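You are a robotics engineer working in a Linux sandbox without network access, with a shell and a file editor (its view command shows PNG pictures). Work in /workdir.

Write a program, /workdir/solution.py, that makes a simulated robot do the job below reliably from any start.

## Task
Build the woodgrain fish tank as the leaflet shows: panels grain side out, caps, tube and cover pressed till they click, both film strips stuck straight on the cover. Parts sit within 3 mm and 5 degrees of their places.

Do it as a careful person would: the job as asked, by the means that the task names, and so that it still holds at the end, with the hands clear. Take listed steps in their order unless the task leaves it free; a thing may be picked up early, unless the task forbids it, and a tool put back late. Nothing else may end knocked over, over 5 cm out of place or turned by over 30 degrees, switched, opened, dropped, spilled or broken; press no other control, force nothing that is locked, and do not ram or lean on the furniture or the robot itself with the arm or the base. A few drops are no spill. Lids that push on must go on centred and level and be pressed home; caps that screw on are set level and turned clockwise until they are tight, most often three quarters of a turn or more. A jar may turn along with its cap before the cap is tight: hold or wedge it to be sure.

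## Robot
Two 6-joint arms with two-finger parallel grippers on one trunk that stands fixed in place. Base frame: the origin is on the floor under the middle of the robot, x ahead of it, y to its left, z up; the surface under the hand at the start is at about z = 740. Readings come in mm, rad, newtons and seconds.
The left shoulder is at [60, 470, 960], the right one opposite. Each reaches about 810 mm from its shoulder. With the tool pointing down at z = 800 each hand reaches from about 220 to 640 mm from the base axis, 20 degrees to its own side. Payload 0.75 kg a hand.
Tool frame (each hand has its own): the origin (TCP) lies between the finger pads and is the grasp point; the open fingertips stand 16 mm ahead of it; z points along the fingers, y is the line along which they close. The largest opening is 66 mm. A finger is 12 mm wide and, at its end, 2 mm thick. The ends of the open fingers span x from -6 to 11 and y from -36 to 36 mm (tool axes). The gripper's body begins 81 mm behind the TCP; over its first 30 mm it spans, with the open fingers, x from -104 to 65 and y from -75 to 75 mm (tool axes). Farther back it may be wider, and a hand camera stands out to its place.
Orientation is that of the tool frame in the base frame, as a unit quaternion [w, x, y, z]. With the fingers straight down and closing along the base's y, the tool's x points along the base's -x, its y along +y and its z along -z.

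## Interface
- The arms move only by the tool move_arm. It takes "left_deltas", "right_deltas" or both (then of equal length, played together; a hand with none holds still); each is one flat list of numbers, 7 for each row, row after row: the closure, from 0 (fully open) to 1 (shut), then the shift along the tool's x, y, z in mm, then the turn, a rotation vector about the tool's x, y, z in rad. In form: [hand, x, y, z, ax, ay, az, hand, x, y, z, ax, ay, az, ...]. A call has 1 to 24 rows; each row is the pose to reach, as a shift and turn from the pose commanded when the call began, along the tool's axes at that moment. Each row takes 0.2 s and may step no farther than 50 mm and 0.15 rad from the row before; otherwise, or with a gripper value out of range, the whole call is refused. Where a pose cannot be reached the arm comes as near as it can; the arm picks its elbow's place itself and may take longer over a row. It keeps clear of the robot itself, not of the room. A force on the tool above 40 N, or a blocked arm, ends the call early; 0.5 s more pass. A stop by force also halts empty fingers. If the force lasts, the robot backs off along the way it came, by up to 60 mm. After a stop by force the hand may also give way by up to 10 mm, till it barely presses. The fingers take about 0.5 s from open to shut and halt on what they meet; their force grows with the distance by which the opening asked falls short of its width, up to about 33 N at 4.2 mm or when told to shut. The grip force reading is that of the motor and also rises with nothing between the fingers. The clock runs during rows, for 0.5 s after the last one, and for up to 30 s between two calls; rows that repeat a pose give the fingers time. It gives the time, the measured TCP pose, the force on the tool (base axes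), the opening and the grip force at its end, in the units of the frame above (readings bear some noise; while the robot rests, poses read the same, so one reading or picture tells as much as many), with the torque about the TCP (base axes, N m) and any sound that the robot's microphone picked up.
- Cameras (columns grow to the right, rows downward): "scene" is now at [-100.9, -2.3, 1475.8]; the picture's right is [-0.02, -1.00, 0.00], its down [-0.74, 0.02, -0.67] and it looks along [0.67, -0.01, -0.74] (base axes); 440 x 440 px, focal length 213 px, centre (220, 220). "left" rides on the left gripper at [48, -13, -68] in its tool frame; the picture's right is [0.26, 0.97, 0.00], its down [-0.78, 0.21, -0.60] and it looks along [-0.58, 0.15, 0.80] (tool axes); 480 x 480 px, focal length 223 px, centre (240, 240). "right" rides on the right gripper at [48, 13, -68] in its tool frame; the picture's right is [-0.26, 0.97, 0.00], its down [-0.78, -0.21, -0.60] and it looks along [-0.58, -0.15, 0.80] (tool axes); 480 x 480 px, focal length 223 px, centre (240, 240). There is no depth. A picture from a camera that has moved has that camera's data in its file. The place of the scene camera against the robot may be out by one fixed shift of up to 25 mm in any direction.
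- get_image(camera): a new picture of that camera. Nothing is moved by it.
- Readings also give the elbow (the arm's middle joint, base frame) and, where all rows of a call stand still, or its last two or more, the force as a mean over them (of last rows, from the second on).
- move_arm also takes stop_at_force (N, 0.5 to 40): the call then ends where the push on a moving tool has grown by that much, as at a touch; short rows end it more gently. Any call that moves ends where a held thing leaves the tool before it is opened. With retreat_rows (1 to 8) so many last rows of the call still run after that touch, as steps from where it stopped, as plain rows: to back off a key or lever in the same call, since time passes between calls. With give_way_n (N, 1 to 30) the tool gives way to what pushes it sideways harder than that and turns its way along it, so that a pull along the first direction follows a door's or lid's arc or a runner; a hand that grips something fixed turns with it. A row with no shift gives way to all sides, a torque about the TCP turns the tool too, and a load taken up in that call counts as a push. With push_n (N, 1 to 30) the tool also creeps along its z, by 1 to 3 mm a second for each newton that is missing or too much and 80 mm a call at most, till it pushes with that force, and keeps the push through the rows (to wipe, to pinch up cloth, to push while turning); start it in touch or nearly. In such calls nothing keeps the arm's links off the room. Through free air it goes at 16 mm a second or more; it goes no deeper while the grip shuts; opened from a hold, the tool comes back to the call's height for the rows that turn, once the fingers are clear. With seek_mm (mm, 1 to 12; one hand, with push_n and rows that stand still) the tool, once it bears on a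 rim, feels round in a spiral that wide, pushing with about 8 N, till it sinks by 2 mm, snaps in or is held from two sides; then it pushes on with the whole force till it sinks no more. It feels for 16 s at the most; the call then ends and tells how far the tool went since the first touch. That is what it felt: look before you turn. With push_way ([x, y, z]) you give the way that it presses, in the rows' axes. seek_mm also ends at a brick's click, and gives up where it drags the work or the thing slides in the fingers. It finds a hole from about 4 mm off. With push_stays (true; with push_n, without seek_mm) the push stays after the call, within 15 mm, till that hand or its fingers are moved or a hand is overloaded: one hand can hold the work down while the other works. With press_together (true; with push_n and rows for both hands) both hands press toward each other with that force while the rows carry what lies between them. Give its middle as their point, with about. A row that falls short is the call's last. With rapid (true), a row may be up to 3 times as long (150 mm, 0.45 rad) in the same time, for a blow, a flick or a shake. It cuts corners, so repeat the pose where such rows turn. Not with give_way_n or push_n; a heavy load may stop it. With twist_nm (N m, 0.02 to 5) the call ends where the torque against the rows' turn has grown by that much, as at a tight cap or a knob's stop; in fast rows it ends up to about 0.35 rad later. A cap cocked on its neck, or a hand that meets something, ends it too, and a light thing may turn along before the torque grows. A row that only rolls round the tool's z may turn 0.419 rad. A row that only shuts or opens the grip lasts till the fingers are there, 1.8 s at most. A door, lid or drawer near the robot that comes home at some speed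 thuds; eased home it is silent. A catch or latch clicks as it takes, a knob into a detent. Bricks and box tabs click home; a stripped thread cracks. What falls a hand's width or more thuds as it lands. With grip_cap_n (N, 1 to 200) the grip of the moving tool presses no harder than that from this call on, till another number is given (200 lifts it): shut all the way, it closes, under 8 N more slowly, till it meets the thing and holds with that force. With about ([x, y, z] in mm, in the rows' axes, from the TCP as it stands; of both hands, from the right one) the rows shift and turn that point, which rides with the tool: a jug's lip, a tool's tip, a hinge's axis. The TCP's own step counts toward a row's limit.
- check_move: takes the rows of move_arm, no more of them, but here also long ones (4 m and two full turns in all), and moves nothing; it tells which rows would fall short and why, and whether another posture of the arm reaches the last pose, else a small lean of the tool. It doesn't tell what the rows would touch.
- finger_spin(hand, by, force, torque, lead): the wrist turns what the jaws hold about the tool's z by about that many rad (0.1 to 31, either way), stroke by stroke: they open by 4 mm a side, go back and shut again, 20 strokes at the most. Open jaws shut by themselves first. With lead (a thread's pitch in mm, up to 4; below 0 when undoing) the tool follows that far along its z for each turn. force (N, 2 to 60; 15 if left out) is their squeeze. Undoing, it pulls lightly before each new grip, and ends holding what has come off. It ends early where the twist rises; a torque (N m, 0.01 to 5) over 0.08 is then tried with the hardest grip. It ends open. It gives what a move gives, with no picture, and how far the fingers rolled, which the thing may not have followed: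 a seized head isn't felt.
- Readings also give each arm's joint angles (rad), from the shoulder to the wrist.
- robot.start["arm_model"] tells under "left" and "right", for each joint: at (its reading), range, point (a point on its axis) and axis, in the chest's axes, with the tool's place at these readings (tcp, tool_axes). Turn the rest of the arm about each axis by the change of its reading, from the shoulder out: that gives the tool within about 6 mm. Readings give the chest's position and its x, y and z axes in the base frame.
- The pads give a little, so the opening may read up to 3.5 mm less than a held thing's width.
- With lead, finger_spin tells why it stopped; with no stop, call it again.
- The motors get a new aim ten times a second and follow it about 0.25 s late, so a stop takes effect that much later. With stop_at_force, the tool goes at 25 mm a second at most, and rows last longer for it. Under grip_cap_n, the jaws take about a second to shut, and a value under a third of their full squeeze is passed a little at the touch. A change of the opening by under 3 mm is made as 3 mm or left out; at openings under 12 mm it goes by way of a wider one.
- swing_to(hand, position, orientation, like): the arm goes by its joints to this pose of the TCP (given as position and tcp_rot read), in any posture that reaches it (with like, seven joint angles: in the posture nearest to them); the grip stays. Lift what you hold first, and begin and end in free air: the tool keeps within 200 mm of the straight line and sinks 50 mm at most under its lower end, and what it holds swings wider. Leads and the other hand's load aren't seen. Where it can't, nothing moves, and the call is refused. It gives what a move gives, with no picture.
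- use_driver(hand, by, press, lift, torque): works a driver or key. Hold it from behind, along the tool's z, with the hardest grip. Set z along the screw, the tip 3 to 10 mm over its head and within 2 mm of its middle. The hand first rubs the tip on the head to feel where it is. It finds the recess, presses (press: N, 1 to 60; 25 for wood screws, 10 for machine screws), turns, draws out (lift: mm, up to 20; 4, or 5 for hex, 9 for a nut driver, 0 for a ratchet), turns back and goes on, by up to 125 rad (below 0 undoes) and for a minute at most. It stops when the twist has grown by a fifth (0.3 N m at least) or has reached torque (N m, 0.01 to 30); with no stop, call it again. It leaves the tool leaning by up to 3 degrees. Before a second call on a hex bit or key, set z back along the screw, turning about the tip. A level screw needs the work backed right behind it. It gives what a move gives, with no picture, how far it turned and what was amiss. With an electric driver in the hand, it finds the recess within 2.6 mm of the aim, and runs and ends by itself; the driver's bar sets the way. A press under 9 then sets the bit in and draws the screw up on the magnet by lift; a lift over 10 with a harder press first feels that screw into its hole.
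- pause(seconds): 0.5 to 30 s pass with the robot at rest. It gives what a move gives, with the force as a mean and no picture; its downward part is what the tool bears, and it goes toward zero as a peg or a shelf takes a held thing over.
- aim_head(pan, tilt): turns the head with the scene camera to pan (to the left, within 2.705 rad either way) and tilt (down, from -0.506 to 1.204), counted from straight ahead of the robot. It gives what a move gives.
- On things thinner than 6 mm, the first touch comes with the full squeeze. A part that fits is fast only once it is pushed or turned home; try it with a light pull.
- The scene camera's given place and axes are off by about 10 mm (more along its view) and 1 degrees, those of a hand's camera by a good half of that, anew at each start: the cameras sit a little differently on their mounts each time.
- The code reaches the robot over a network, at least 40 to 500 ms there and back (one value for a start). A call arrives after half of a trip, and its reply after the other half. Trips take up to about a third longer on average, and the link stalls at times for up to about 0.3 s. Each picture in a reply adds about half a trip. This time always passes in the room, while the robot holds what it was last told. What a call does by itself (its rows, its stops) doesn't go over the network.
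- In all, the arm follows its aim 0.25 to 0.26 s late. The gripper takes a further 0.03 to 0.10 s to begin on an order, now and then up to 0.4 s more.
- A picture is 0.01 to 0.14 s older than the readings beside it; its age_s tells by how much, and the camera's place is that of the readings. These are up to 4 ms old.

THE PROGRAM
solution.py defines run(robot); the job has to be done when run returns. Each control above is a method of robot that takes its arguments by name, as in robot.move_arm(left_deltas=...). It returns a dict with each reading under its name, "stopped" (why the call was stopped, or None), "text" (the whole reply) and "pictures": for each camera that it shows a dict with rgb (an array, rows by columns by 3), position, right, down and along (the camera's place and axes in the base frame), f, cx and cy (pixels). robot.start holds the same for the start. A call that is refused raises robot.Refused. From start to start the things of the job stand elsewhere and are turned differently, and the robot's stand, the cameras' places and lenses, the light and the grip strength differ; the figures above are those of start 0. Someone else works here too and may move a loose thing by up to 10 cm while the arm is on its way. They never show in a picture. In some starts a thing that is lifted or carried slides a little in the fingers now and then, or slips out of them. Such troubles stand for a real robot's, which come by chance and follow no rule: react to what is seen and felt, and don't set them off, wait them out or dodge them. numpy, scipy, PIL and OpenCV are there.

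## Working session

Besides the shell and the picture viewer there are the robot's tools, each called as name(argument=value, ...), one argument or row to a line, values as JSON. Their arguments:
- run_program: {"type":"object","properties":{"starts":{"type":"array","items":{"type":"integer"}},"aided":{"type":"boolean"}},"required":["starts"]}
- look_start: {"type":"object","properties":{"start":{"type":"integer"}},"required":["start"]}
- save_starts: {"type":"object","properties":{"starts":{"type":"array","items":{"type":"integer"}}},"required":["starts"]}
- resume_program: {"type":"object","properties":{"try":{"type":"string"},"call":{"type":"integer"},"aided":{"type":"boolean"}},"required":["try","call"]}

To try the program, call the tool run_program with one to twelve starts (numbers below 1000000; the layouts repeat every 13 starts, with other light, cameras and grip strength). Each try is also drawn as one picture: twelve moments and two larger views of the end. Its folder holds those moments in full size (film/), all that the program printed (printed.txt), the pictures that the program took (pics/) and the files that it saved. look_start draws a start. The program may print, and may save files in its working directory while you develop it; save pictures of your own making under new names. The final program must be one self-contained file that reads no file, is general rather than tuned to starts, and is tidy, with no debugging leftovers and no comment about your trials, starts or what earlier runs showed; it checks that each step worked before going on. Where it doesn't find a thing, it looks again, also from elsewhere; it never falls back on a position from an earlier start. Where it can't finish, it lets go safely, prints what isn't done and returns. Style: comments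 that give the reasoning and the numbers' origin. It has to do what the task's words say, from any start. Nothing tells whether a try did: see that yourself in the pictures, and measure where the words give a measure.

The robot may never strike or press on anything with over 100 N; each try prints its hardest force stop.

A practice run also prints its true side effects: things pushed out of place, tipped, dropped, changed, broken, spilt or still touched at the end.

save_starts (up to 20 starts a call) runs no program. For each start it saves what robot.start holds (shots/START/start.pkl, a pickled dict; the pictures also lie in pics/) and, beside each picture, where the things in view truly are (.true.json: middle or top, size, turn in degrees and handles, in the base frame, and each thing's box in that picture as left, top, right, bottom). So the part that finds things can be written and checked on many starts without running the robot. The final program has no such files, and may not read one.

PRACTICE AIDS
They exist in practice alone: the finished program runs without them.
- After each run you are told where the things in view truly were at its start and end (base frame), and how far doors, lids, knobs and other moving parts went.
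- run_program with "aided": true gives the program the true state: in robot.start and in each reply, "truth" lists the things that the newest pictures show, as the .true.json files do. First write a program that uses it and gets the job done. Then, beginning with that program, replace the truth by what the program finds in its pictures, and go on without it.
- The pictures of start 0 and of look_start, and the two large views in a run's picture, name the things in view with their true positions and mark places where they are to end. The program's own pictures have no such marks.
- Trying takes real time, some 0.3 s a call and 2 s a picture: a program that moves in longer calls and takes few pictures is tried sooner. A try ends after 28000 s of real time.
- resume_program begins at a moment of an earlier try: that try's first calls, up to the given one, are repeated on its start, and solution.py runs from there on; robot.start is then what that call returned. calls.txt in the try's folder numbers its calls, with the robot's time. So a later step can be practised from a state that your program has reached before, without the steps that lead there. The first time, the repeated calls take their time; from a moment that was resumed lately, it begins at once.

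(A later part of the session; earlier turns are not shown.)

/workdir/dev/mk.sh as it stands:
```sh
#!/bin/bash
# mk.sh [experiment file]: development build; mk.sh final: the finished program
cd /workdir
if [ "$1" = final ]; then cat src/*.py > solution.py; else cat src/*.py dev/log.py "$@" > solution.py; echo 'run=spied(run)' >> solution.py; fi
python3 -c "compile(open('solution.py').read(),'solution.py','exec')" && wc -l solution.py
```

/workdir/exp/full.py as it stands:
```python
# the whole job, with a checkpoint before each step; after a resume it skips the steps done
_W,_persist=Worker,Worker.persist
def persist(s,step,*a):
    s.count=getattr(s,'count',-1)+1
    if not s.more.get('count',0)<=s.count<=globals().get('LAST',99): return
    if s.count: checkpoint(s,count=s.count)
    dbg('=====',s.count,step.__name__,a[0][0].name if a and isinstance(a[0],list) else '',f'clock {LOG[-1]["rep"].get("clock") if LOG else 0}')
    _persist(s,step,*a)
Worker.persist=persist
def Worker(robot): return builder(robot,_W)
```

```bash
cd /workdir; cat src/30_vision.py
```

```text
# ----------------------------------------------------------------------------
# One Kalman filter holds all that is uncertain: the errors of the arms'
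# readings, the cameras' mounts and the pose of each thing on what carries it.
# Pictures update it through the things' edges. So whatever one picture shows
# together is known well against each other, whatever the readings' errors are.
# ----------------------------------------------------------------------------

class Node:
    """A frame that rides on its parent, with six states for the error of its pose."""

    size, found, seated = 6, True, False

    def __init__(self, world, name, parent=None, local=np.eye(4), pieces=()):
        self.world, self.name, self.parent, self.pieces = world, name, parent, list(pieces)
        self.local = local.copy()
        self.states = world.enrol(self)

    @property
    def pose(self):
        return self.local if self.parent is None else self.parent.pose @ self.local

    def gain(self):
        """The frame's twist in the base for a change of each state."""
        G = np.zeros((6, len(self.world.cov))) if self.parent is None else self.parent.gain()
        G[:, self.states] = adjoint(self.pose)[:, :self.size]
        return G

    def nudge(self, change):
        self.local = self.local @ twist(change)

    def doubt(self, sigmas, about=np.eye(4)):
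        """It may have moved by about so much (mm and degrees, in a frame on it)."""
        root = adjoint(about) * sigmas * [1, 1, 1, DEG, DEG, DEG]
        self.world.cov[self.states, self.states] += root @ root.T

    def put(self, parent, local, sigmas, about=np.eye(4)):
        """Starts anew from a pose on a parent."""
        self.parent, self.local = parent, local.copy()
        self.world.cov[self.states, :] = self.world.cov[:, self.states] = 0
        self.doubt(sigmas, about)

    def hand_to(self, parent):
        """Changes the carrier, keeping the pose and all that is known of it."""
        F = np.eye(len(self.world.cov))
        F[self.states] = np.linalg.solve(adjoint(self.pose), self.gain() - parent.gain())
        self.parent, self.local = parent, inv(parent.pose) @ self.pose
        self.world.cov = F @ self.world.cov @ F.T

    @property
    def hand(self):
        """The tool that carries it, if any."""
        return self if isinstance(self, Tool) else self.parent and self.parent.hand

    def rides_on(self, other):
        return self is other or (self.parent is not None and self.parent.rides_on(other))


class Fixture(Node):
    """A frame whose pose on its parent is known exactly."""

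    size = 0

    def nudge(self, change):
        pass


class Tool(Node):
    """The true tool frame: the read joint angles plus errors in three groups.

    Six fixed offsets, four sags in proportion to the weight's lever about a
    joint, and six loose angles (play, load) that are renewed as the arm moves.
    The offsets' 0.04 rad each add up to the 2 to 6 degrees that the robot is said to be off."""

    size = 16
    LOOSE = np.array([1.5, 1.5, 2.5, 3, 3, 3.5]) * 1e-3

    def __init__(self, world, side):
        stand = Node(world, side + " shoulder", None, shift(*shoulder(side)))
        stand.doubt([2, 2, 2, 0.4, 0.4, 0])
        super().__init__(world, side + " hand", stand)
        self.side, self.joints, self.local = side, np.zeros(6), np.zeros(self.size)
        self.weights = self.basis(self.joints)
        world.cov[self.states, self.states] = np.diag(np.r_[np.full(6, 0.04), np.full(4, 0.01), self.LOOSE] ** 2)

    def basis(self, q):
        levers = -jacobian(self.side, q, apply(forward(self.side, q), [0, 0, -110]))[2]
        return np.hstack([np.eye(6), np.diag(levers / [1, 500, 300, 100, 100, 1])[:, 1:5], np.eye(6)])

    @property
    def origin(self):
        return self.parent.pose @ shift(*-shoulder(self.side))

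    @property
    def angles(self):
        return self.joints + self.weights @ self.local

    @property
    def pose(self):
        return self.origin @ forward(self.side, self.angles)

    def gain(self):
        G = self.parent.gain()
        G[:, self.states] = jacobian(self.side, self.angles, np.zeros(3)) @ self.weights
        return G

    def nudge(self, change):
        self.local = self.local + change

    def loosen(self, share):
        """Lets so much of what is known of each loose angle lapse."""
        loose = np.arange(self.states.stop - 6, self.states.stop)
        keep = np.sqrt(1 - np.clip(share, 0, 1)) * np.ones(6)
        cov = self.world.cov
        cov[loose, :] *= keep[:, None]
        cov[:, loose] *= keep
        cov[loose, loose] += (1 - keep ** 2) * self.LOOSE ** 2
        self.local = self.local * np.r_[np.ones(self.size - 6), keep]

    def moved_to(self, q):
        self.loosen(1 - np.exp(-np.abs(q - self.joints).max() / 0.3))
        self.joints, self.weights = q, self.basis(q)


class View:
    """A picture and the camera's node."""

    def __init__(self, picture, camera):
        self.camera, self.f = camera, picture["f"]
        self.centre = np.array([picture["cx"], picture["cy"]]) - 0.5
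        self.image = cv2.GaussianBlur(picture["rgb"].astype(np.float32), (0, 0), 0.6)
        self.size = len(self.image)
        self.hands = None  # for a view that is kept: the hands' pieces, where they were in it

    def pixels(self, points):
        """Pixels of points given in the camera's frame."""
        return points[..., :2] / np.maximum(points[..., 2:], 1e-3) * self.f + self.centre

    def rays(self, pixels):
        flat = (pixels - self.centre) / self.f
        return np.concatenate([flat, np.ones_like(flat[..., :1])], -1)

    def inside(self, pixels, border=3):
        return ((pixels > border) & (pixels < self.size - 1 - border)).all(-1)

    def colours(self, pixels):
        grid = pixels.astype(np.float32)
        return cv2.remap(self.image, grid[..., 0], grid[..., 1], cv2.INTER_LINEAR, borderMode=cv2.BORDER_REPLICATE)


# Log RGB to brightness and two hues. The hues weigh more, as shadows leave them alone.
OPPONENT = np.array([[1 / 3, 1 / 3, 1 / 3], [2.5, -2.5, 0], [0.75, 0.75, -1.5]])


def tone(rgb):
    return np.log(np.asarray(rgb, np.float32) + 12) @ OPPONENT.T


TONES = tone([rgb for rgb, _ in COLOURS.values()])
SPREADS = np.array([spread for _, spread in COLOURS.values()])


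def cast(view, placed, pixels):
    """Depth and colour of the first piece on the ray of each pixel."""
    rays, up = view.rays(pixels), view.camera.pose[2, :3]
    depth, colour = np.full(len(rays), np.inf), np.full(len(rays), COLOUR["unknown"])
    for piece, T in placed:
        corners = apply(T, piece.points)
        if piece.glass or corners[:, 2].max() < 5:
            continue
        near = np.arange(len(rays))
        if corners[:, 2].min() > 5:
            spots = view.pixels(corners)
            (left, top), (right, bottom) = spots.min(0), spots.max(0)
            u, v = pixels.T
            near = np.flatnonzero((u >= left) & (u <= right) & (v >= top) & (v <= bottom))
        if not len(near):
            continue
        normals = piece.normals @ T[:3, :3].T
        slope = rays[near] @ normals.T + 1e-12
        reach = (normals @ T[:3, 3] - piece.offsets) / slope
        entries = np.where(slope < 0, reach, -np.inf)
        enter, leave = entries.max(1), np.where(slope > 0, reach, np.inf).min(1)
        hit = (enter < leave) & (enter > 0) & (enter < depth[near])
        depth[near[hit]] = enter[hit]
        colour[near[hit]] = np.where(normals @ up > 0.5, *piece.colours.T)[entries[hit].argmax(1)]
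    return depth, colour


class Marks:
    """Points on the edges that a view should show, with the change of tone across each."""

    def __init__(self, view, bodies, others, spacing):
        to_camera = inv(view.camera.pose)
        frames = {body: to_camera @ body.pose for body in [*bodies, *others]}
        ends, owner = [np.zeros((0, 2, 3))], [np.zeros(0, int)]
        for i, body in enumerate(bodies):
            eye = inv(frames[body])[:3, 3]
            for piece in body.pieces:
                front = (piece.normals @ eye + piece.offsets > 0)[piece.faces]
                shown = front.any(1) if piece.creases else front[:, 0] != front[:, 1]
                ends.append(apply(frames[body], piece.ends[shown]))
                owner.append(np.full(shown.sum(), i))
        ends, owner = np.concatenate(ends), np.concatenate(owner)

        # Walk along the edges in fine steps and keep a point every `spacing` pixels.
        way = ends[:, 1] - ends[:, 0]
        counts = np.ceil(np.linalg.norm(way, axis=1) / 0.6).astype(int)
        edge = np.repeat(np.arange(len(ends)), counts)
        step = way[edge] / counts[edge, None]
        points = ends[edge, 0] + step * (np.arange(len(edge)) - (np.cumsum(counts) - counts)[edge] + 0.5)[:, None]
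        pixels = view.pixels(points)
        along = view.pixels(points + step) - pixels
        length = np.linalg.norm(along, axis=1) * (view.inside(pixels) & (points[:, 2] > 15))
        keep = np.flatnonzero(np.diff(np.cumsum(length) // spacing, prepend=0))
        points, pixels, along, owner = points[keep], pixels[keep], unit(along[keep]), owner[edge[keep]]
        across = along[:, ::-1] * [1, -1]

        # An edge counts where nothing hides it and no second one, nearly as strong, runs right beside it.
        probes = pixels + np.array([-1.6, -0.15, 0, 0.15, 1.6])[:, None, None] * across
        placed = [(piece, T) for body, T in frames.items() for piece in body.pieces] + (view.hands or [])
        depth, colour = (a.reshape(5, -1) for a in cast(view, placed, probes.reshape(-1, 2)))
        steps = np.diff(TONES[colour[[0, 1, 3, 4]]], axis=0)
        before, here, after = np.linalg.norm(steps, axis=2)
        keep = ((depth[2] > points[:, 2] - 0.7) & (here > 0.35) & (np.maximum(before, after) < 0.55 * here)
                & (colour < COLOUR["print"]).all(0))
        # Chrome mirrors what is round it: its edges are plain on the board, but not at the fingers or the hood.
        lying = np.array([not (body.hand or body.seated) for body in bodies], bool)
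        keep &= (colour != COLOUR["chrome"]).all(0) | lying[owner]
        self.view, self.bodies, sides = view, bodies, colour[[0, 4]][:, keep]
        self.points, self.pixels, self.along, self.across, self.owner, self.change = (
            a[keep] for a in (points, pixels, along, across, owner, steps.sum(0)))
        self.grain = [-1, 1] @ (sides == COLOUR["grain"])  # on which side of the edge it lies, or 0
        distinct = MATERIAL[sides[0]] != MATERIAL[sides[1]]
        # Between two faces of one material, an edge may vanish with the light and a shadow pass for it.
        self.trust = np.where(distinct, 1, 0.25)
        self.sure = distinct & (np.linalg.norm(self.change * [0.4, 1, 1], axis=1) > 0.32)

    def slopes(self):
        """Pixels across the edge for a change of each state."""
        camera = self.view.camera
        pose, (x, y, z) = camera.pose, self.points.T
        a, b = self.across.T
        push = np.stack([a, b, -(a * x + b * y) / z], 1) * (self.view.f / z)[:, None] @ pose[:3, :3].T
        wrench = np.hstack([push, np.cross(apply(pose, self.points), push)])
        base = camera.gain()
        H = np.zeros((len(wrench), base.shape[1]))
        for i, body in enumerate(self.bodies):
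            H[self.owner == i] = wrench[self.owner == i] @ (body.gain() - base)
        return H

    def matches(self, reach):
        """For each pixel within `reach` across each edge: the exact place of a step
        of tone that peaks there, and how well (0 to 1) it suits the expected one."""
        steps = np.arange(-reach - 2, reach + 3)
        line = self.pixels[:, None] + steps[:, None] * self.across[:, None]
        rgb = sum(self.view.colours(line + k * self.along[:, None]) for k in (-1.3, 0, 1.3)) / 3
        # Glare bleaches the grain, up to white. Where it is that bright, the tone 3 pixels in is the one to expect.
        inner = rgb[np.arange(len(rgb)), reach + 2 + 3 * self.grain]
        glare = np.clip((inner[:, 0] - 200) / 20, 0, 1) * (inner[:, 0] > inner[:, 1] - 8)
        change = self.change + (self.grain * glare)[:, None] * (tone(inner) - TONES[COLOUR["grain"]])
        way, size = unit(change), np.linalg.norm(change, axis=1)[:, None]
        level = (rgb * (way @ OPPONENT / (rgb.mean(1) + 12))[:, None]).sum(2)
        slope = level[:, 2:] - level[:, :-2]
        before, here, after = slope[:, :-2], slope[:, 1:-1], slope[:, 2:]
        place = steps[2:-2] + 0.5 * (after - before) / np.maximum(2 * here - before - after, 1e-6)
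        tones = tone(rgb)
        jump = tones[:, 4:] - tones[:, :-4]
        rise = (jump * way[:, None]).sum(2)
        likeness = rise / (np.linalg.norm(jump, axis=2) + 1e-6)
        quality = np.clip((rise - 0.1) / (0.35 * size + 1e-6), 0, 1) * np.clip((likeness - 0.3) / 0.4, 0, 1)
        peak = (here > before) & (here >= after) & (here > 0.03) & self.view.inside(line[:, 2:-2], 1)
        return np.where(peak, place, 0), quality * peak


class World:
    def __init__(self):
        self.nodes, self.cov = [], np.zeros((0, 0))
        self.random = np.random.default_rng(0)

    def enrol(self, node):
        self.nodes.append(node)
        self.cov = np.pad(self.cov, (0, node.size))
        return slice(len(self.cov) - node.size, len(self.cov))

    def save(self):
        return self.cov.copy(), [(node.parent, node.local) for node in self.nodes]

    def restore(self, saved):
        self.cov = saved[0].copy()
        for node, (parent, local) in zip(self.nodes, saved[1]):
            node.parent, node.local = parent, local

    def nudge(self, change):
        for node in self.nodes:
            node.nudge(change[node.states])

    def solids(self):
        return [node for node in self.nodes if node.pieces and node.found]

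    def marks(self, view, bodies, spacing=4.0):
        return Marks(view, bodies, [body for body in self.solids() if view.hands is None or not body.hand], spacing)

    def search(self, marks, moved):
        """The change of the states that lays most edges on suitable steps of tone.

        A cloud of guesses from the filter's own spread is drawn ever tighter round
        the best ones, on scores that are blurred ever less."""
        H = marks.slopes()
        values, vectors = np.linalg.eigh(self.cov)
        root = vectors * np.sqrt(np.maximum(values, 0))
        squares, ways = np.linalg.eigh(root.T @ (H.T @ H) @ root)
        count = int(np.clip((squares > len(H)).sum(), 1, 8))
        S, ways = np.sqrt(np.abs(squares[::-1][:count])), root @ ways[:, ::-1][:, :count]
        spread = S / np.sqrt(len(H))
        if np.linalg.norm(spread) < 1.2:
            return 0 * moved
        U = H @ ways / S
        # The few edges that lie across the many count for more: they alone fix that direction.
        weights = marks.trust * (U ** 2).sum(1) ** 0.7
        reach = int(np.clip(4 * np.linalg.norm(spread), 8, 60))
        quality, rows, before = marks.matches(reach)[1], np.arange(len(H)), (H @ moved) @ U / S
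        guesses = self.random.normal(size=(1500, count)) * np.linspace(0, 1.3, 1500)[:, None]
        for blur in np.geomspace(max(spread[0] / 2.5, 1.5), 1.0, 7):
            ramp = np.arange(-int(2.5 * blur), int(2.5 * blur) + 1)
            scores = ndimage.grey_dilation(np.log(quality + 1e-4), structure=-0.5 * (ramp[None] / blur) ** 2)
            scores = np.pad(np.exp(scores), ((0, 0), (1, 1)))
            at = np.clip(np.rint(guesses @ (U * S).T).astype(int) + reach + 1, 0, 2 * reach + 2)
            total = scores[rows, at] @ weights / weights.sum() - 0.003 * ((guesses + before) ** 2).sum(1)
            best = guesses[np.argsort(-total)[:30]]
            jitter = self.random.normal(size=(600, count)) * np.minimum(blur / spread / np.sqrt(count), 0.6)
            guesses = np.vstack([best, np.tile(best, (20, 1)) + jitter])
        return ways @ best[0]

    def fit(self, view, bodies):
        """Updates the filter from the edges of these bodies. Gives each one's support:
        the share of its expected edge points that the picture shows, and their number."""
        moved = np.zeros(len(self.cov))
        identity = np.eye(len(moved))
        information = 0 * identity
        # After a large step the marks lie beside other stretches of their edges, so the search is repeated.
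        for _ in range(3):
            marks = self.marks(view, bodies, 6.0)
            if len(marks.owner) < 6:
                break
            change = self.search(marks, moved)
            small = np.abs(marks.slopes() @ change).max() < 5
            self.nudge(change)
            moved = moved + change
            if small:
                break
        for widths in ((3.0, 2.5, 2.0, 1.5), (1.5, 1.2, 1.0, 0.8), (0.8, 0.7)):
            marks = self.marks(view, bodies)
            if not len(marks.owner):
                break
            H = marks.slopes()
            place, quality = marks.matches(int(3 * widths[0]) + 1)
            change = 0 * moved
            for width in widths:
                miss = place - (H @ change)[:, None]
                pull = quality * np.exp(-0.5 * (miss / width) ** 2)
                total = pull.sum(1)
                # Errors along an edge go together, so a point counts as if it were
                # 1.2 pixels off, not the 0.2 that its own noise would give.
                weight = marks.trust * total / (total + 0.2) / max(1.2, width) ** 2
                target = (pull * place).sum(1) / (total + 1e-9) + H @ moved
                information = H.T @ (H * weight[:, None])
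                change = np.linalg.solve(identity + self.cov @ information, self.cov @ (H.T @ (weight * target))) - moved
            self.nudge(change)
            moved = moved + change
        cov = np.linalg.solve(identity + self.cov @ information, self.cov)
        self.cov = (cov + cov.T) / 2
        return self.support(view, bodies)

    def support(self, view, bodies, within=1.2):
        marks, supports = self.marks(view, bodies, within / 0.3), collections.defaultdict(lambda: (0.0, 0))
        if len(marks.owner):
            place, quality = marks.matches(int(within) + 1)
            found = ((np.abs(place) < within) & (quality > 0.3)).any(1)
            counts = np.bincount(marks.owner, marks.sure, len(bodies))
            shares = np.bincount(marks.owner, found & marks.sure, len(bodies)) / np.maximum(counts, 1)
            supports.update(zip(bodies, zip(shares, counts)))
        return supports
```

```bash
cd /workdir; dev/mk.sh exp/full.py; tar czf bak/21.tgz src dev exp; df -h . | tail -1; free -m | head -2
```

```text
2749 solution.py
/dev/vda        252G   18G   64G  23% /
               total        used        free      shared  buff/cache   available
Mem:            3984         366        3413          13         444        3618
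```

run_program(
  starts=[174,179,180,181,182,183,184,185,186,187,188,189],
  aided=true,
)

```text
start 174: the simulator could not run this start; take another

start 179: the simulator could not run this start; take another

start 180: the simulator could not run this start; take another

start 181: the simulator could not run this start; take another

start 182: the simulator could not run this start; take another

start 183: the simulator could not run this start; take another

start 184: the simulator could not run this start; take another

start 185: the simulator could not run this start; take another

start 186: the simulator could not run this start; take another

start 187: the simulator could not run this start; take another

start 188: the simulator could not run this start; take another

start 189: the simulator could not run this start; take another
```

```bash
cd /workdir; ls -la runs | tail -16; for d in runs/046*; do echo $d; ls $d | head; done 2>/dev/null | head -40; free -m; ps aux --sort=-%mem | head -8
```

```text
drwxr-xr-x   4 agent agent 4096 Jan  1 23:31 044_start176
drwxr-xr-x   4 agent agent 4096 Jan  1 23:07 044_start177
drwxr-xr-x   4 agent agent 4096 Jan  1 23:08 044_start178
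drwxr-xr-x   4 agent agent 4096 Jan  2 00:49 045_start174
drwxr-xr-x   4 agent agent 4096 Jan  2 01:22 046_start174
drwxr-xr-x   4 agent agent 4096 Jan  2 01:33 046_start179
drwxr-xr-x   4 agent agent 4096 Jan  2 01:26 046_start180
drwxr-xr-x   4 agent agent 4096 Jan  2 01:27 046_start181
drwxr-xr-x   4 agent agent 4096 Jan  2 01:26 046_start182
drwxr-xr-x   4 agent agent 4096 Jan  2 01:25 046_start183
drwxr-xr-x   4 agent agent 4096 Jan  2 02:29 046_start184
drwxr-xr-x   4 agent agent 4096 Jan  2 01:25 046_start185
drwxr-xr-x   4 agent agent 4096 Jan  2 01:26 046_start186
drwxr-xr-x   4 agent agent 4096 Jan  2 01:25 046_start187
drwxr-xr-x   4 agent agent 4096 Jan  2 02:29 046_start188
drwxr-xr-x   4 agent agent 4096 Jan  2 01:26 046_start189
runs/046_start174
ck128.pkl
ck155.pkl
ck192.pkl
ck224.pkl
ck271.pkl
ck29.pkl
ck43.pkl
ck74.pkl
ck99.pkl
dbg.txt
runs/046_start179
ck112.pkl
ck153.pkl
ck183.pkl
ck213.pkl
ck247.pkl
ck279.pkl
ck29.pkl
ck322.pkl
ck350.pkl
ck387.pkl
runs/046_start180
ck133.pkl
ck160.pkl
ck192.pkl
ck247.pkl
ck285.pkl
ck29.pkl
ck313.pkl
ck338.pkl
ck390.pkl
ck42.pkl
runs/046_start181
ck113.pkl
ck155.pkl
ck183.pkl
ck240.pkl
ck269.pkl
ck29.pkl
               total        used        free      shared  buff/cache   available
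Mem:            3984         404        3269          13         559        3580
Swap:              0           0           0
USER       PID %CPU %MEM    VSZ   RSS TTY      STAT START   TIME COMMAND
root         1  0.5  0.3  67228 14860 ?        S<Ll Jan01   4:11 /process_api --firecracker-init --addr 0.0.0.0:2024 --max-ws-buffer-size 32768 --block-local-connections --log-vsock-port 5002 --control-vsock-port 5001 --listen-vsock-port 2024 --tcp-readiness-only --auth-required
agent     6090  0.0  0.1   7112  4232 ?        R    02:30   0:00 ps aux --sort=-%mem
agent     6091  0.0  0.0   7696  3208 ?        S    02:30   0:00 head -8
agent     3269  0.0  0.0   5884  3116 ?        Ss   Jan01   0:00 bash /dev/fd/3
agent     6073  0.0  0.0   5884  3108 ?        S    02:30   0:00 bash /dev/fd/3
agent     6074  0.0  0.0   5624  2620 ?        S    02:30   0:00 bash /dev/fd/3
```

```bash
cd /workdir; for d in runs/046*; do echo "$d: $(ls $d | tr '\n' ' ' | sed 's/ck[0-9]*.pkl //g') | $(ls -l --time-style=+%T $d/dbg.txt | awk '{print $6}') | $(tail -1 $d/dbg.txt | cut -c1-150)"; done; cat dev/log.py; cat exp/full.py
```

```text
runs/046_start174: dbg.txt pics printed.txt solution.py  | 01:36:11 | [368] plan_route cap right 0.5 at [-11.   0.   8.] dir [ 0.8  0.  -0.6] to [397. -17. 799.] 51s
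runs/046_start179: dbg.txt pics printed.txt solution.py  | 01:35:06 | [518] __init__ [(0, 180), (-10, 0)] 16s
runs/046_start180: dbg.txt pics printed.txt solution.py  | 02:29:27 | [448] insert right
runs/046_start181: dbg.txt pics printed.txt solution.py  | 01:57:20 | [442] clasp True width 55.3 off [-0.1  0.  -0.7  0.  -0.1  0. ] 692s
runs/046_start182: dbg.txt pics printed.txt solution.py  | 02:29:28 | [459]   look l 0.96/365 film strip 0.62/29
runs/046_start183: dbg.txt pics printed.txt solution.py  | 01:54:23 | [359] push 0.15 tip [453.5 115.4 810.4] force [1.2 1.9 3.7] 552s
runs/046_start184: dbg.txt pics printed.txt solution.py  | 02:29:28 | [524] ===== 15 lay_film  clock None
runs/046_start185: dbg.txt pics printed.txt solution.py  | 02:29:28 | [444]   look r 0.96/336 tube* 0.79/33
runs/046_start186: dbg.txt pics printed.txt solution.py  | 02:29:28 | [427]   look l 0.89/437 finger* 0.33/15 cover* 1.00/47 cap 0.62/16
runs/046_start187: dbg.txt pics printed.txt solution.py  | 02:04:16 | [416] push 12 tip [497.2  92.2 904.8] force [ 5.  -2.8 15.5] 1038s
runs/046_start188: dbg.txt pics printed.txt solution.py  | 02:29:32 | [380] pick tank left
runs/046_start189: dbg.txt pics printed.txt solution.py  | 02:05:19 | [477] move (14, 0, -1) [ 1.1  0.6  5.7 -1.5 -0.1  1. ] [ 1.9 -1.  -1.4] [ 0.5  0.7 -0.6] [(310, 50, 780, 0), (365, 50, 772, 0)] 1438s
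# ---- development only ----
import pickle, time, traceback, sys
np.set_printoptions(precision=1, suppress=True, linewidth=200)
LOG=[]; OUT=open('dbg.txt','w')
MUTE=[]
def dbg(*a): MUTE or print(f'[{len(LOG)}]',*a,file=OUT,flush=True)
def s6(T): return untwist(T)*[1,1,1,1/DEG,1/DEG,1/DEG]
class Spy:
    def __init__(s,r): s.r=r; s.start=r.start; s.Refused=r.Refused; s.truth=r.start.get('truth'); s.t=0
    def __getattr__(s,n):
        def f(**kw):
            t=time.time(); rep=getattr(s.r,n)(**kw); s.t+=time.time()-t
            if rep.get('truth'): s.truth=rep['truth']
            LOG.append(dict(name=n,kw=kw,rep=dict(rep)))
            extra=[l for l in rep['text'].split('\n') if l and not l.startswith(('clock','left_','right_','chest','head pan','left joints','right joints','stops so far','stopped'))]
            if n!='get_image' and (extra or rep.get('stopped')): dbg('  >>',rep.get('stopped'),'|',' / '.join(extra)[:300])
            return rep
        return f
def note(**kw): LOG[-1].update(kw)
def snapshot(w): return [(w.nodes.index(n.parent) if n.parent else None,n.local.copy(),getattr(n,'joints',None),n.found) for n in w.nodes]
_fit=World.fit
def fit(w,view,bodies,*a,**k):
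    e=view.entry if view.hands is None else None
    if e is not None and 'before' not in e: e['before']=(w.cov.astype(np.float32),snapshot(w))
    s=_fit(w,view,bodies,*a,**k)
    if e is not None: e['after']=snapshot(w)
    return s
World.fit=fit
_vi=View.__init__
def vi(v,*a): _vi(v,*a); v.entry=LOG[-1] if LOG and LOG[-1]['name']=='get_image' else None
View.__init__=vi
_look=Scout.look
def look(s,camera,*a,**k):
    v=_look(s,camera,*a,**k); v.entry['after']=snapshot(s.bench); sh,n=tally(v.supports.values())
    dbg(f'  look {camera.name[0]} {sh:.2f}/{n:.0f}',*[f"{b.name}{'*' if b.hand else ''}{'' if b.found else '(LOST)'} {x[0]:.2f}/{x[1]:.0f}" for b,x in v.supports.items() if (x[1]>7 and x[0]<.7) or not b.found or (b.hand and b.name!='finger')])
    return v
Scout.look=look
def traced(cls,name,fmt=None):
    f=getattr(cls,name) if cls else globals()[name]
    def g(*a,**k):
        if not fmt: dbg(name,*[getattr(x,'name',None) or x.side for x in a if isinstance(x,(Node,Arm))]); return f(*a,**k)
        t=time.time(); r=f(*a,**k); dbg(name,fmt(r,*a),f'{time.time()-t:.0f}s' if time.time()-t>2 else ''); return r
    setattr(cls,name,g) if cls else globals().__setitem__(name,g)
traced(None,'find',lambda r,p,s:f'{p.name} {p.found} {s6(p.local).round()}')
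traced(None,'plan_route',lambda r,p,*a:p.name+' '+' + '.join(f'{l.arm.side} {l.cost:.1f} at {l.grasp.pose[:3,3].round()} dir {l.grasp.pose[:3,2]} to {l.goal[:3,3].round()}' for l in r or []))
for _n in ('search','pick','slide','hand_over','set_down','insert','press_home','put_aside','inspect'): traced(Builder,_n)
traced(None,'height',lambda r,p,s:f'{r:.1f} at {s6(inv(s.host.pose@s.pose)@p.pose)} +-{uncertainty(p,s.host,p.world.cov):.1f}')
traced(Builder,'push',lambda r,s,a,f,*m:f'{f} tip {apply(a.tool.pose,TIP)} force {a.force}')
traced(Finisher,'see_strip',lambda r,h,s,*a:f'{r} {min((s6(inv(p)@s.local) for p in FILM_PLACES.values()),key=np.linalg.norm)}')
traced(Ends,'__init__',lambda r,e,*a:list(e.ways.values()))
traced(Ends,'move',lambda r,e,f,s,*a:f'{s[-1]} {s6(inv(f[-1])@e.between())} {e.rig.left.force} {e.rig.right.force} {[(*map(int,t["centre"]),t["tilt"]) for t in e.rig.robot.truth or [] if "strip" in t["name"]]}')
traced(Finisher,'dab'); traced(Finisher,'take_back')
_ins=Builder.insert
def ins(s,a,seat): p=a.held; _ins(s,a,seat); dbg('SEATED',s6(inv(seat.host.pose@seat.pose)@p.pose))
Builder.insert=ins
_cm=Rig.command
def cm(s,tracks,**k): r=_cm(s,tracks,**k); note(aims={a.side:(a.aim,a.tool.joints) for a in tracks}); return r
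Rig.command=cm
traced(Builder,'clasp',lambda r,s,a,p,g:f'{r} width {a.width} off {s6(p.local@g.pose)}')
_bs=Builder.best_station
def bs(s,e):
    MUTE.append(1)
    try: return _bs(s,e)
    finally: MUTE.pop()
Builder.best_station=bs
traced(Builder,'best_station',lambda r,s,e:f'{s6(inv(s.bench.board.pose)@s.bench.plinth.pose)[[0,1,5]]} -> {None if r is None else s6(inv(s.bench.board.pose)@r)[[0,1,5]]}')
traced(Builder,'shift_plinth',lambda r,s,e:f'{s6(inv(s.bench.board.pose)@s.bench.plinth.pose)[[0,1,5]]}')
_tr=Trouble.__init__
def tr(s,*a): _tr(s,*a); dbg('TROUBLE',*a)
Trouble.__init__=tr
def checkpoint(h,**more):
    w=h.bench; ix=lambda n: None if n is None else w.nodes.index(n)
    pickle.dump(dict(start=h.first,cov=w.cov,snap=snapshot(w),seated=[p.seated for p in w.parts],more=more,
        arms=[(a.aim,a.opening,ix(a.held),a.grasp and tuple(a.grasp),a.friction.state,a.friction.cov) for a in h.rig.arms]),open(f'ck{len(LOG)}.pkl','wb')); dbg('checkpoint')
def builder(robot,cls=None):
    """a new one, or after resume_program the one of the checkpoint named in dev/resume.txt"""
    cls=cls or Builder
    if robot.start['clock']==0: h=cls(robot); h.first=dict(robot.start); h.more={}; return h
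    import glob
    now=robot.start
    Cs={f:pickle.load(open('/workdir/runs/'+f,'rb')) for f in open('/workdir/dev/resume.txt').read().split()[::-1]}
    f=min(Cs,key=lambda f:max(np.abs(q-read_joints(s,now)).max() for s,q in zip(SIDE,[x[2] for x in Cs[f]['snap'] if x[2] is not None]))); C=Cs[f]
    robot.start=C['start']; h=cls(robot); h.first=C['start']; w=h.bench; w.cov=C['cov']; h.more=C['more']
    LOG.extend(dict(name='old',rep={}) for _ in range(int(f.split('ck')[-1][:-4])))
    for n,(par,loc,q,found) in zip(w.nodes,C['snap']):
        n.parent=None if par is None else w.nodes[par]; n.local=loc; n.found=found
        if q is not None: n.joints=q; n.weights=n.basis(q)
    for p,s in zip(w.parts,C['seated']): p.seated=s
    for a,(a.aim,a.opening,held,g,a.friction.state,a.friction.cov) in zip(h.rig.arms,C['arms']): a.held=None if held is None else w.nodes[held]; a.grasp=g and Grasp(*g)
    h.rig.take(now); return h
def spied(f):
    def run(robot):
        r=Spy(robot); t=time.time()
        try: f(r)
        except Exception: print(traceback.format_exc()[-120:]); dbg(traceback.format_exc())
        finally:
            pickle.dump(dict(start=dict(r.start),log=LOG),open('log.pkl','wb'))
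            print('calls',len(LOG),'pics',sum(l['name']=='get_image' for l in LOG),'real',round(time.time()-t),'in calls',round(r.t))
    return run
# the whole job, with a checkpoint before each step; after a resume it skips the steps done
_W,_persist=Worker,Worker.persist
def persist(s,step,*a):
    s.count=getattr(s,'count',-1)+1
    if not s.more.get('count',0)<=s.count<=globals().get('LAST',99): return
    if s.count: checkpoint(s,count=s.count)
    dbg('=====',s.count,step.__name__,a[0][0].name if a and isinstance(a[0],list) else '',f'clock {LOG[-1]["rep"].get("clock") if LOG else 0}')
    _persist(s,step,*a)
Worker.persist=persist
def Worker(robot): return builder(robot,_W)
```

```bash
cd /workdir; for d in runs/044* runs/043* runs/039*; do echo "$d $(ls -l --time-style=+%T $d/solution.py $d/printed.txt | awk '{printf "%s ", $6}') $(tail -1 $d/printed.txt | cut -c1-80)"; done
```

```text
runs/044_start167 23:35:48 22:47:29  calls 584 pics 148 real 2898 in calls 1349
runs/044_start168 22:47:56 22:47:56  
runs/044_start169 23:33:13 22:47:55  calls 568 pics 142 real 2716 in calls 1363
runs/044_start170 23:45:59 22:47:30  calls 772 pics 213 real 3508 in calls 1855
runs/044_start171 23:32:38 22:47:30  calls 598 pics 151 real 2706 in calls 1303
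runs/044_start172 23:35:01 22:47:30  calls 573 pics 142 real 2850 in calls 1399
runs/044_start173 23:34:01 22:47:41  calls 577 pics 151 real 2779 in calls 1424
runs/044_start174 23:41:41 22:47:55  calls 608 pics 152 real 3225 in calls 1537
runs/044_start175 23:39:32 22:47:54  calls 640 pics 158 real 3097 in calls 1580
runs/044_start176 23:30:47 22:47:42  calls 589 pics 148 real 2584 in calls 1241
runs/044_start177 22:47:43 22:47:42  
runs/044_start178 22:47:42 22:47:42  
runs/043_start152 22:06:02 21:35:36  calls 604 pics 160 real 1826 in calls 1387
runs/043_start156 22:02:43 21:35:37  calls 559 pics 150 real 1626 in calls 1259
runs/043_start157 22:09:27 21:35:19  calls 616 pics 157 real 2048 in calls 1449
runs/043_start158 22:07:14 21:35:38  calls 596 pics 158 real 1894 in calls 1451
runs/043_start159 22:12:20 21:35:53  calls 615 pics 161 real 2185 in calls 1522
runs/043_start160 22:03:26 21:35:52  calls 567 pics 150 real 1653 in calls 1259
runs/043_start161 22:14:38 21:35:51  calls 640 pics 165 real 2326 in calls 1605
runs/043_start162 21:57:05 21:35:22  calls 288 pics 71 real 1302 in calls 704
runs/043_start163 22:11:05 21:35:22  calls 686 pics 184 real 2142 in calls 1580
runs/043_start164 22:09:27 21:35:22  calls 646 pics 167 real 2044 in calls 1445
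runs/043_start165 22:04:13 21:35:38  calls 586 pics 150 real 1713 in calls 1326
runs/043_start166 22:36:57 21:35:52  calls 168 pics 50 real 3664 in calls 390
runs/039_start126 17:49:51 17:25:09  The fish tank is built.
runs/039_start127 17:50:34 17:25:34  The fish tank is built.
runs/039_start128 17:53:27 17:25:21  The fish tank is built.
runs/039_start129 17:57:30 17:25:09  The fish tank is built.
runs/039_start130 17:48:47 17:25:09  The fish tank is built.
runs/039_start131 17:55:18 17:25:21  The fish tank is built.
runs/039_start132 17:49:16 17:25:21  The fish tank is built.
runs/039_start133 17:54:42 17:25:21  The fish tank is built.
runs/039_start134 17:49:21 17:25:09  The fish tank is built.
runs/039_start135 17:58:19 17:25:35  The fish tank is built.
runs/039_start136 17:54:02 17:25:35  The fish tank is built.
runs/039_start137 17:51:36 17:25:35  The fish tank is built.
```

```bash
cd /workdir; for d in runs/046*; do echo "== $d $(grep '=====' $d/dbg.txt | tail -1)"; grep -E "TROUBLE|LOST|thud" $d/dbg.txt | grep -v "no room for a hand" | cut -c1-140 | head -8; done
```

```text
== runs/046_start174 [271] ===== 9 advance cap clock None
[159]   look l 0.83/302 cap(LOST) 0.00/30
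[166] TROUBLE the cap needed a closer look
[271] TROUBLE no hand can take it there
[366] TROUBLE the cap won't go home
== runs/046_start179 [517] ===== 17 lay_film  clock None
[284]   look r 0.92/620 cap(LOST) 0.00/28
[291] TROUBLE the cap needed a closer look
== runs/046_start180 [437] ===== 14 advance cover clock None
[250]   look r 0.91/425 cap(LOST) 0.00/34
[259] TROUBLE the cap needed a closer look
== runs/046_start181 [433] ===== 14 advance cover clock None
== runs/046_start182 [449] ===== 15 lay_film  clock None
[70] TROUBLE the long panel has turned in the fingers
== runs/046_start183 [331] ===== 8 advance cap clock None
[71] TROUBLE the long panel won't go home
[116] TROUBLE the long panel won't go home
== runs/046_start184 [524] ===== 15 lay_film  clock None
[113] TROUBLE stopped on the way
[348] TROUBLE the cap won't click
== runs/046_start185 [426] ===== 13 advance tube clock None
[320] TROUBLE the cap won't click
== runs/046_start186 [413] ===== 14 advance cover clock None
[18] TROUBLE the right camera's pictures don't match the scene
[188] TROUBLE the cap has turned in the fingers
== runs/046_start187 [373] ===== 13 advance tube clock None
== runs/046_start188 [380] ===== 11 advance tank clock None
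[234] TROUBLE the short panel won't go home
== runs/046_start189 [461] ===== 15 lay_film  clock None
[182] TROUBLE the short panel won't go home
```

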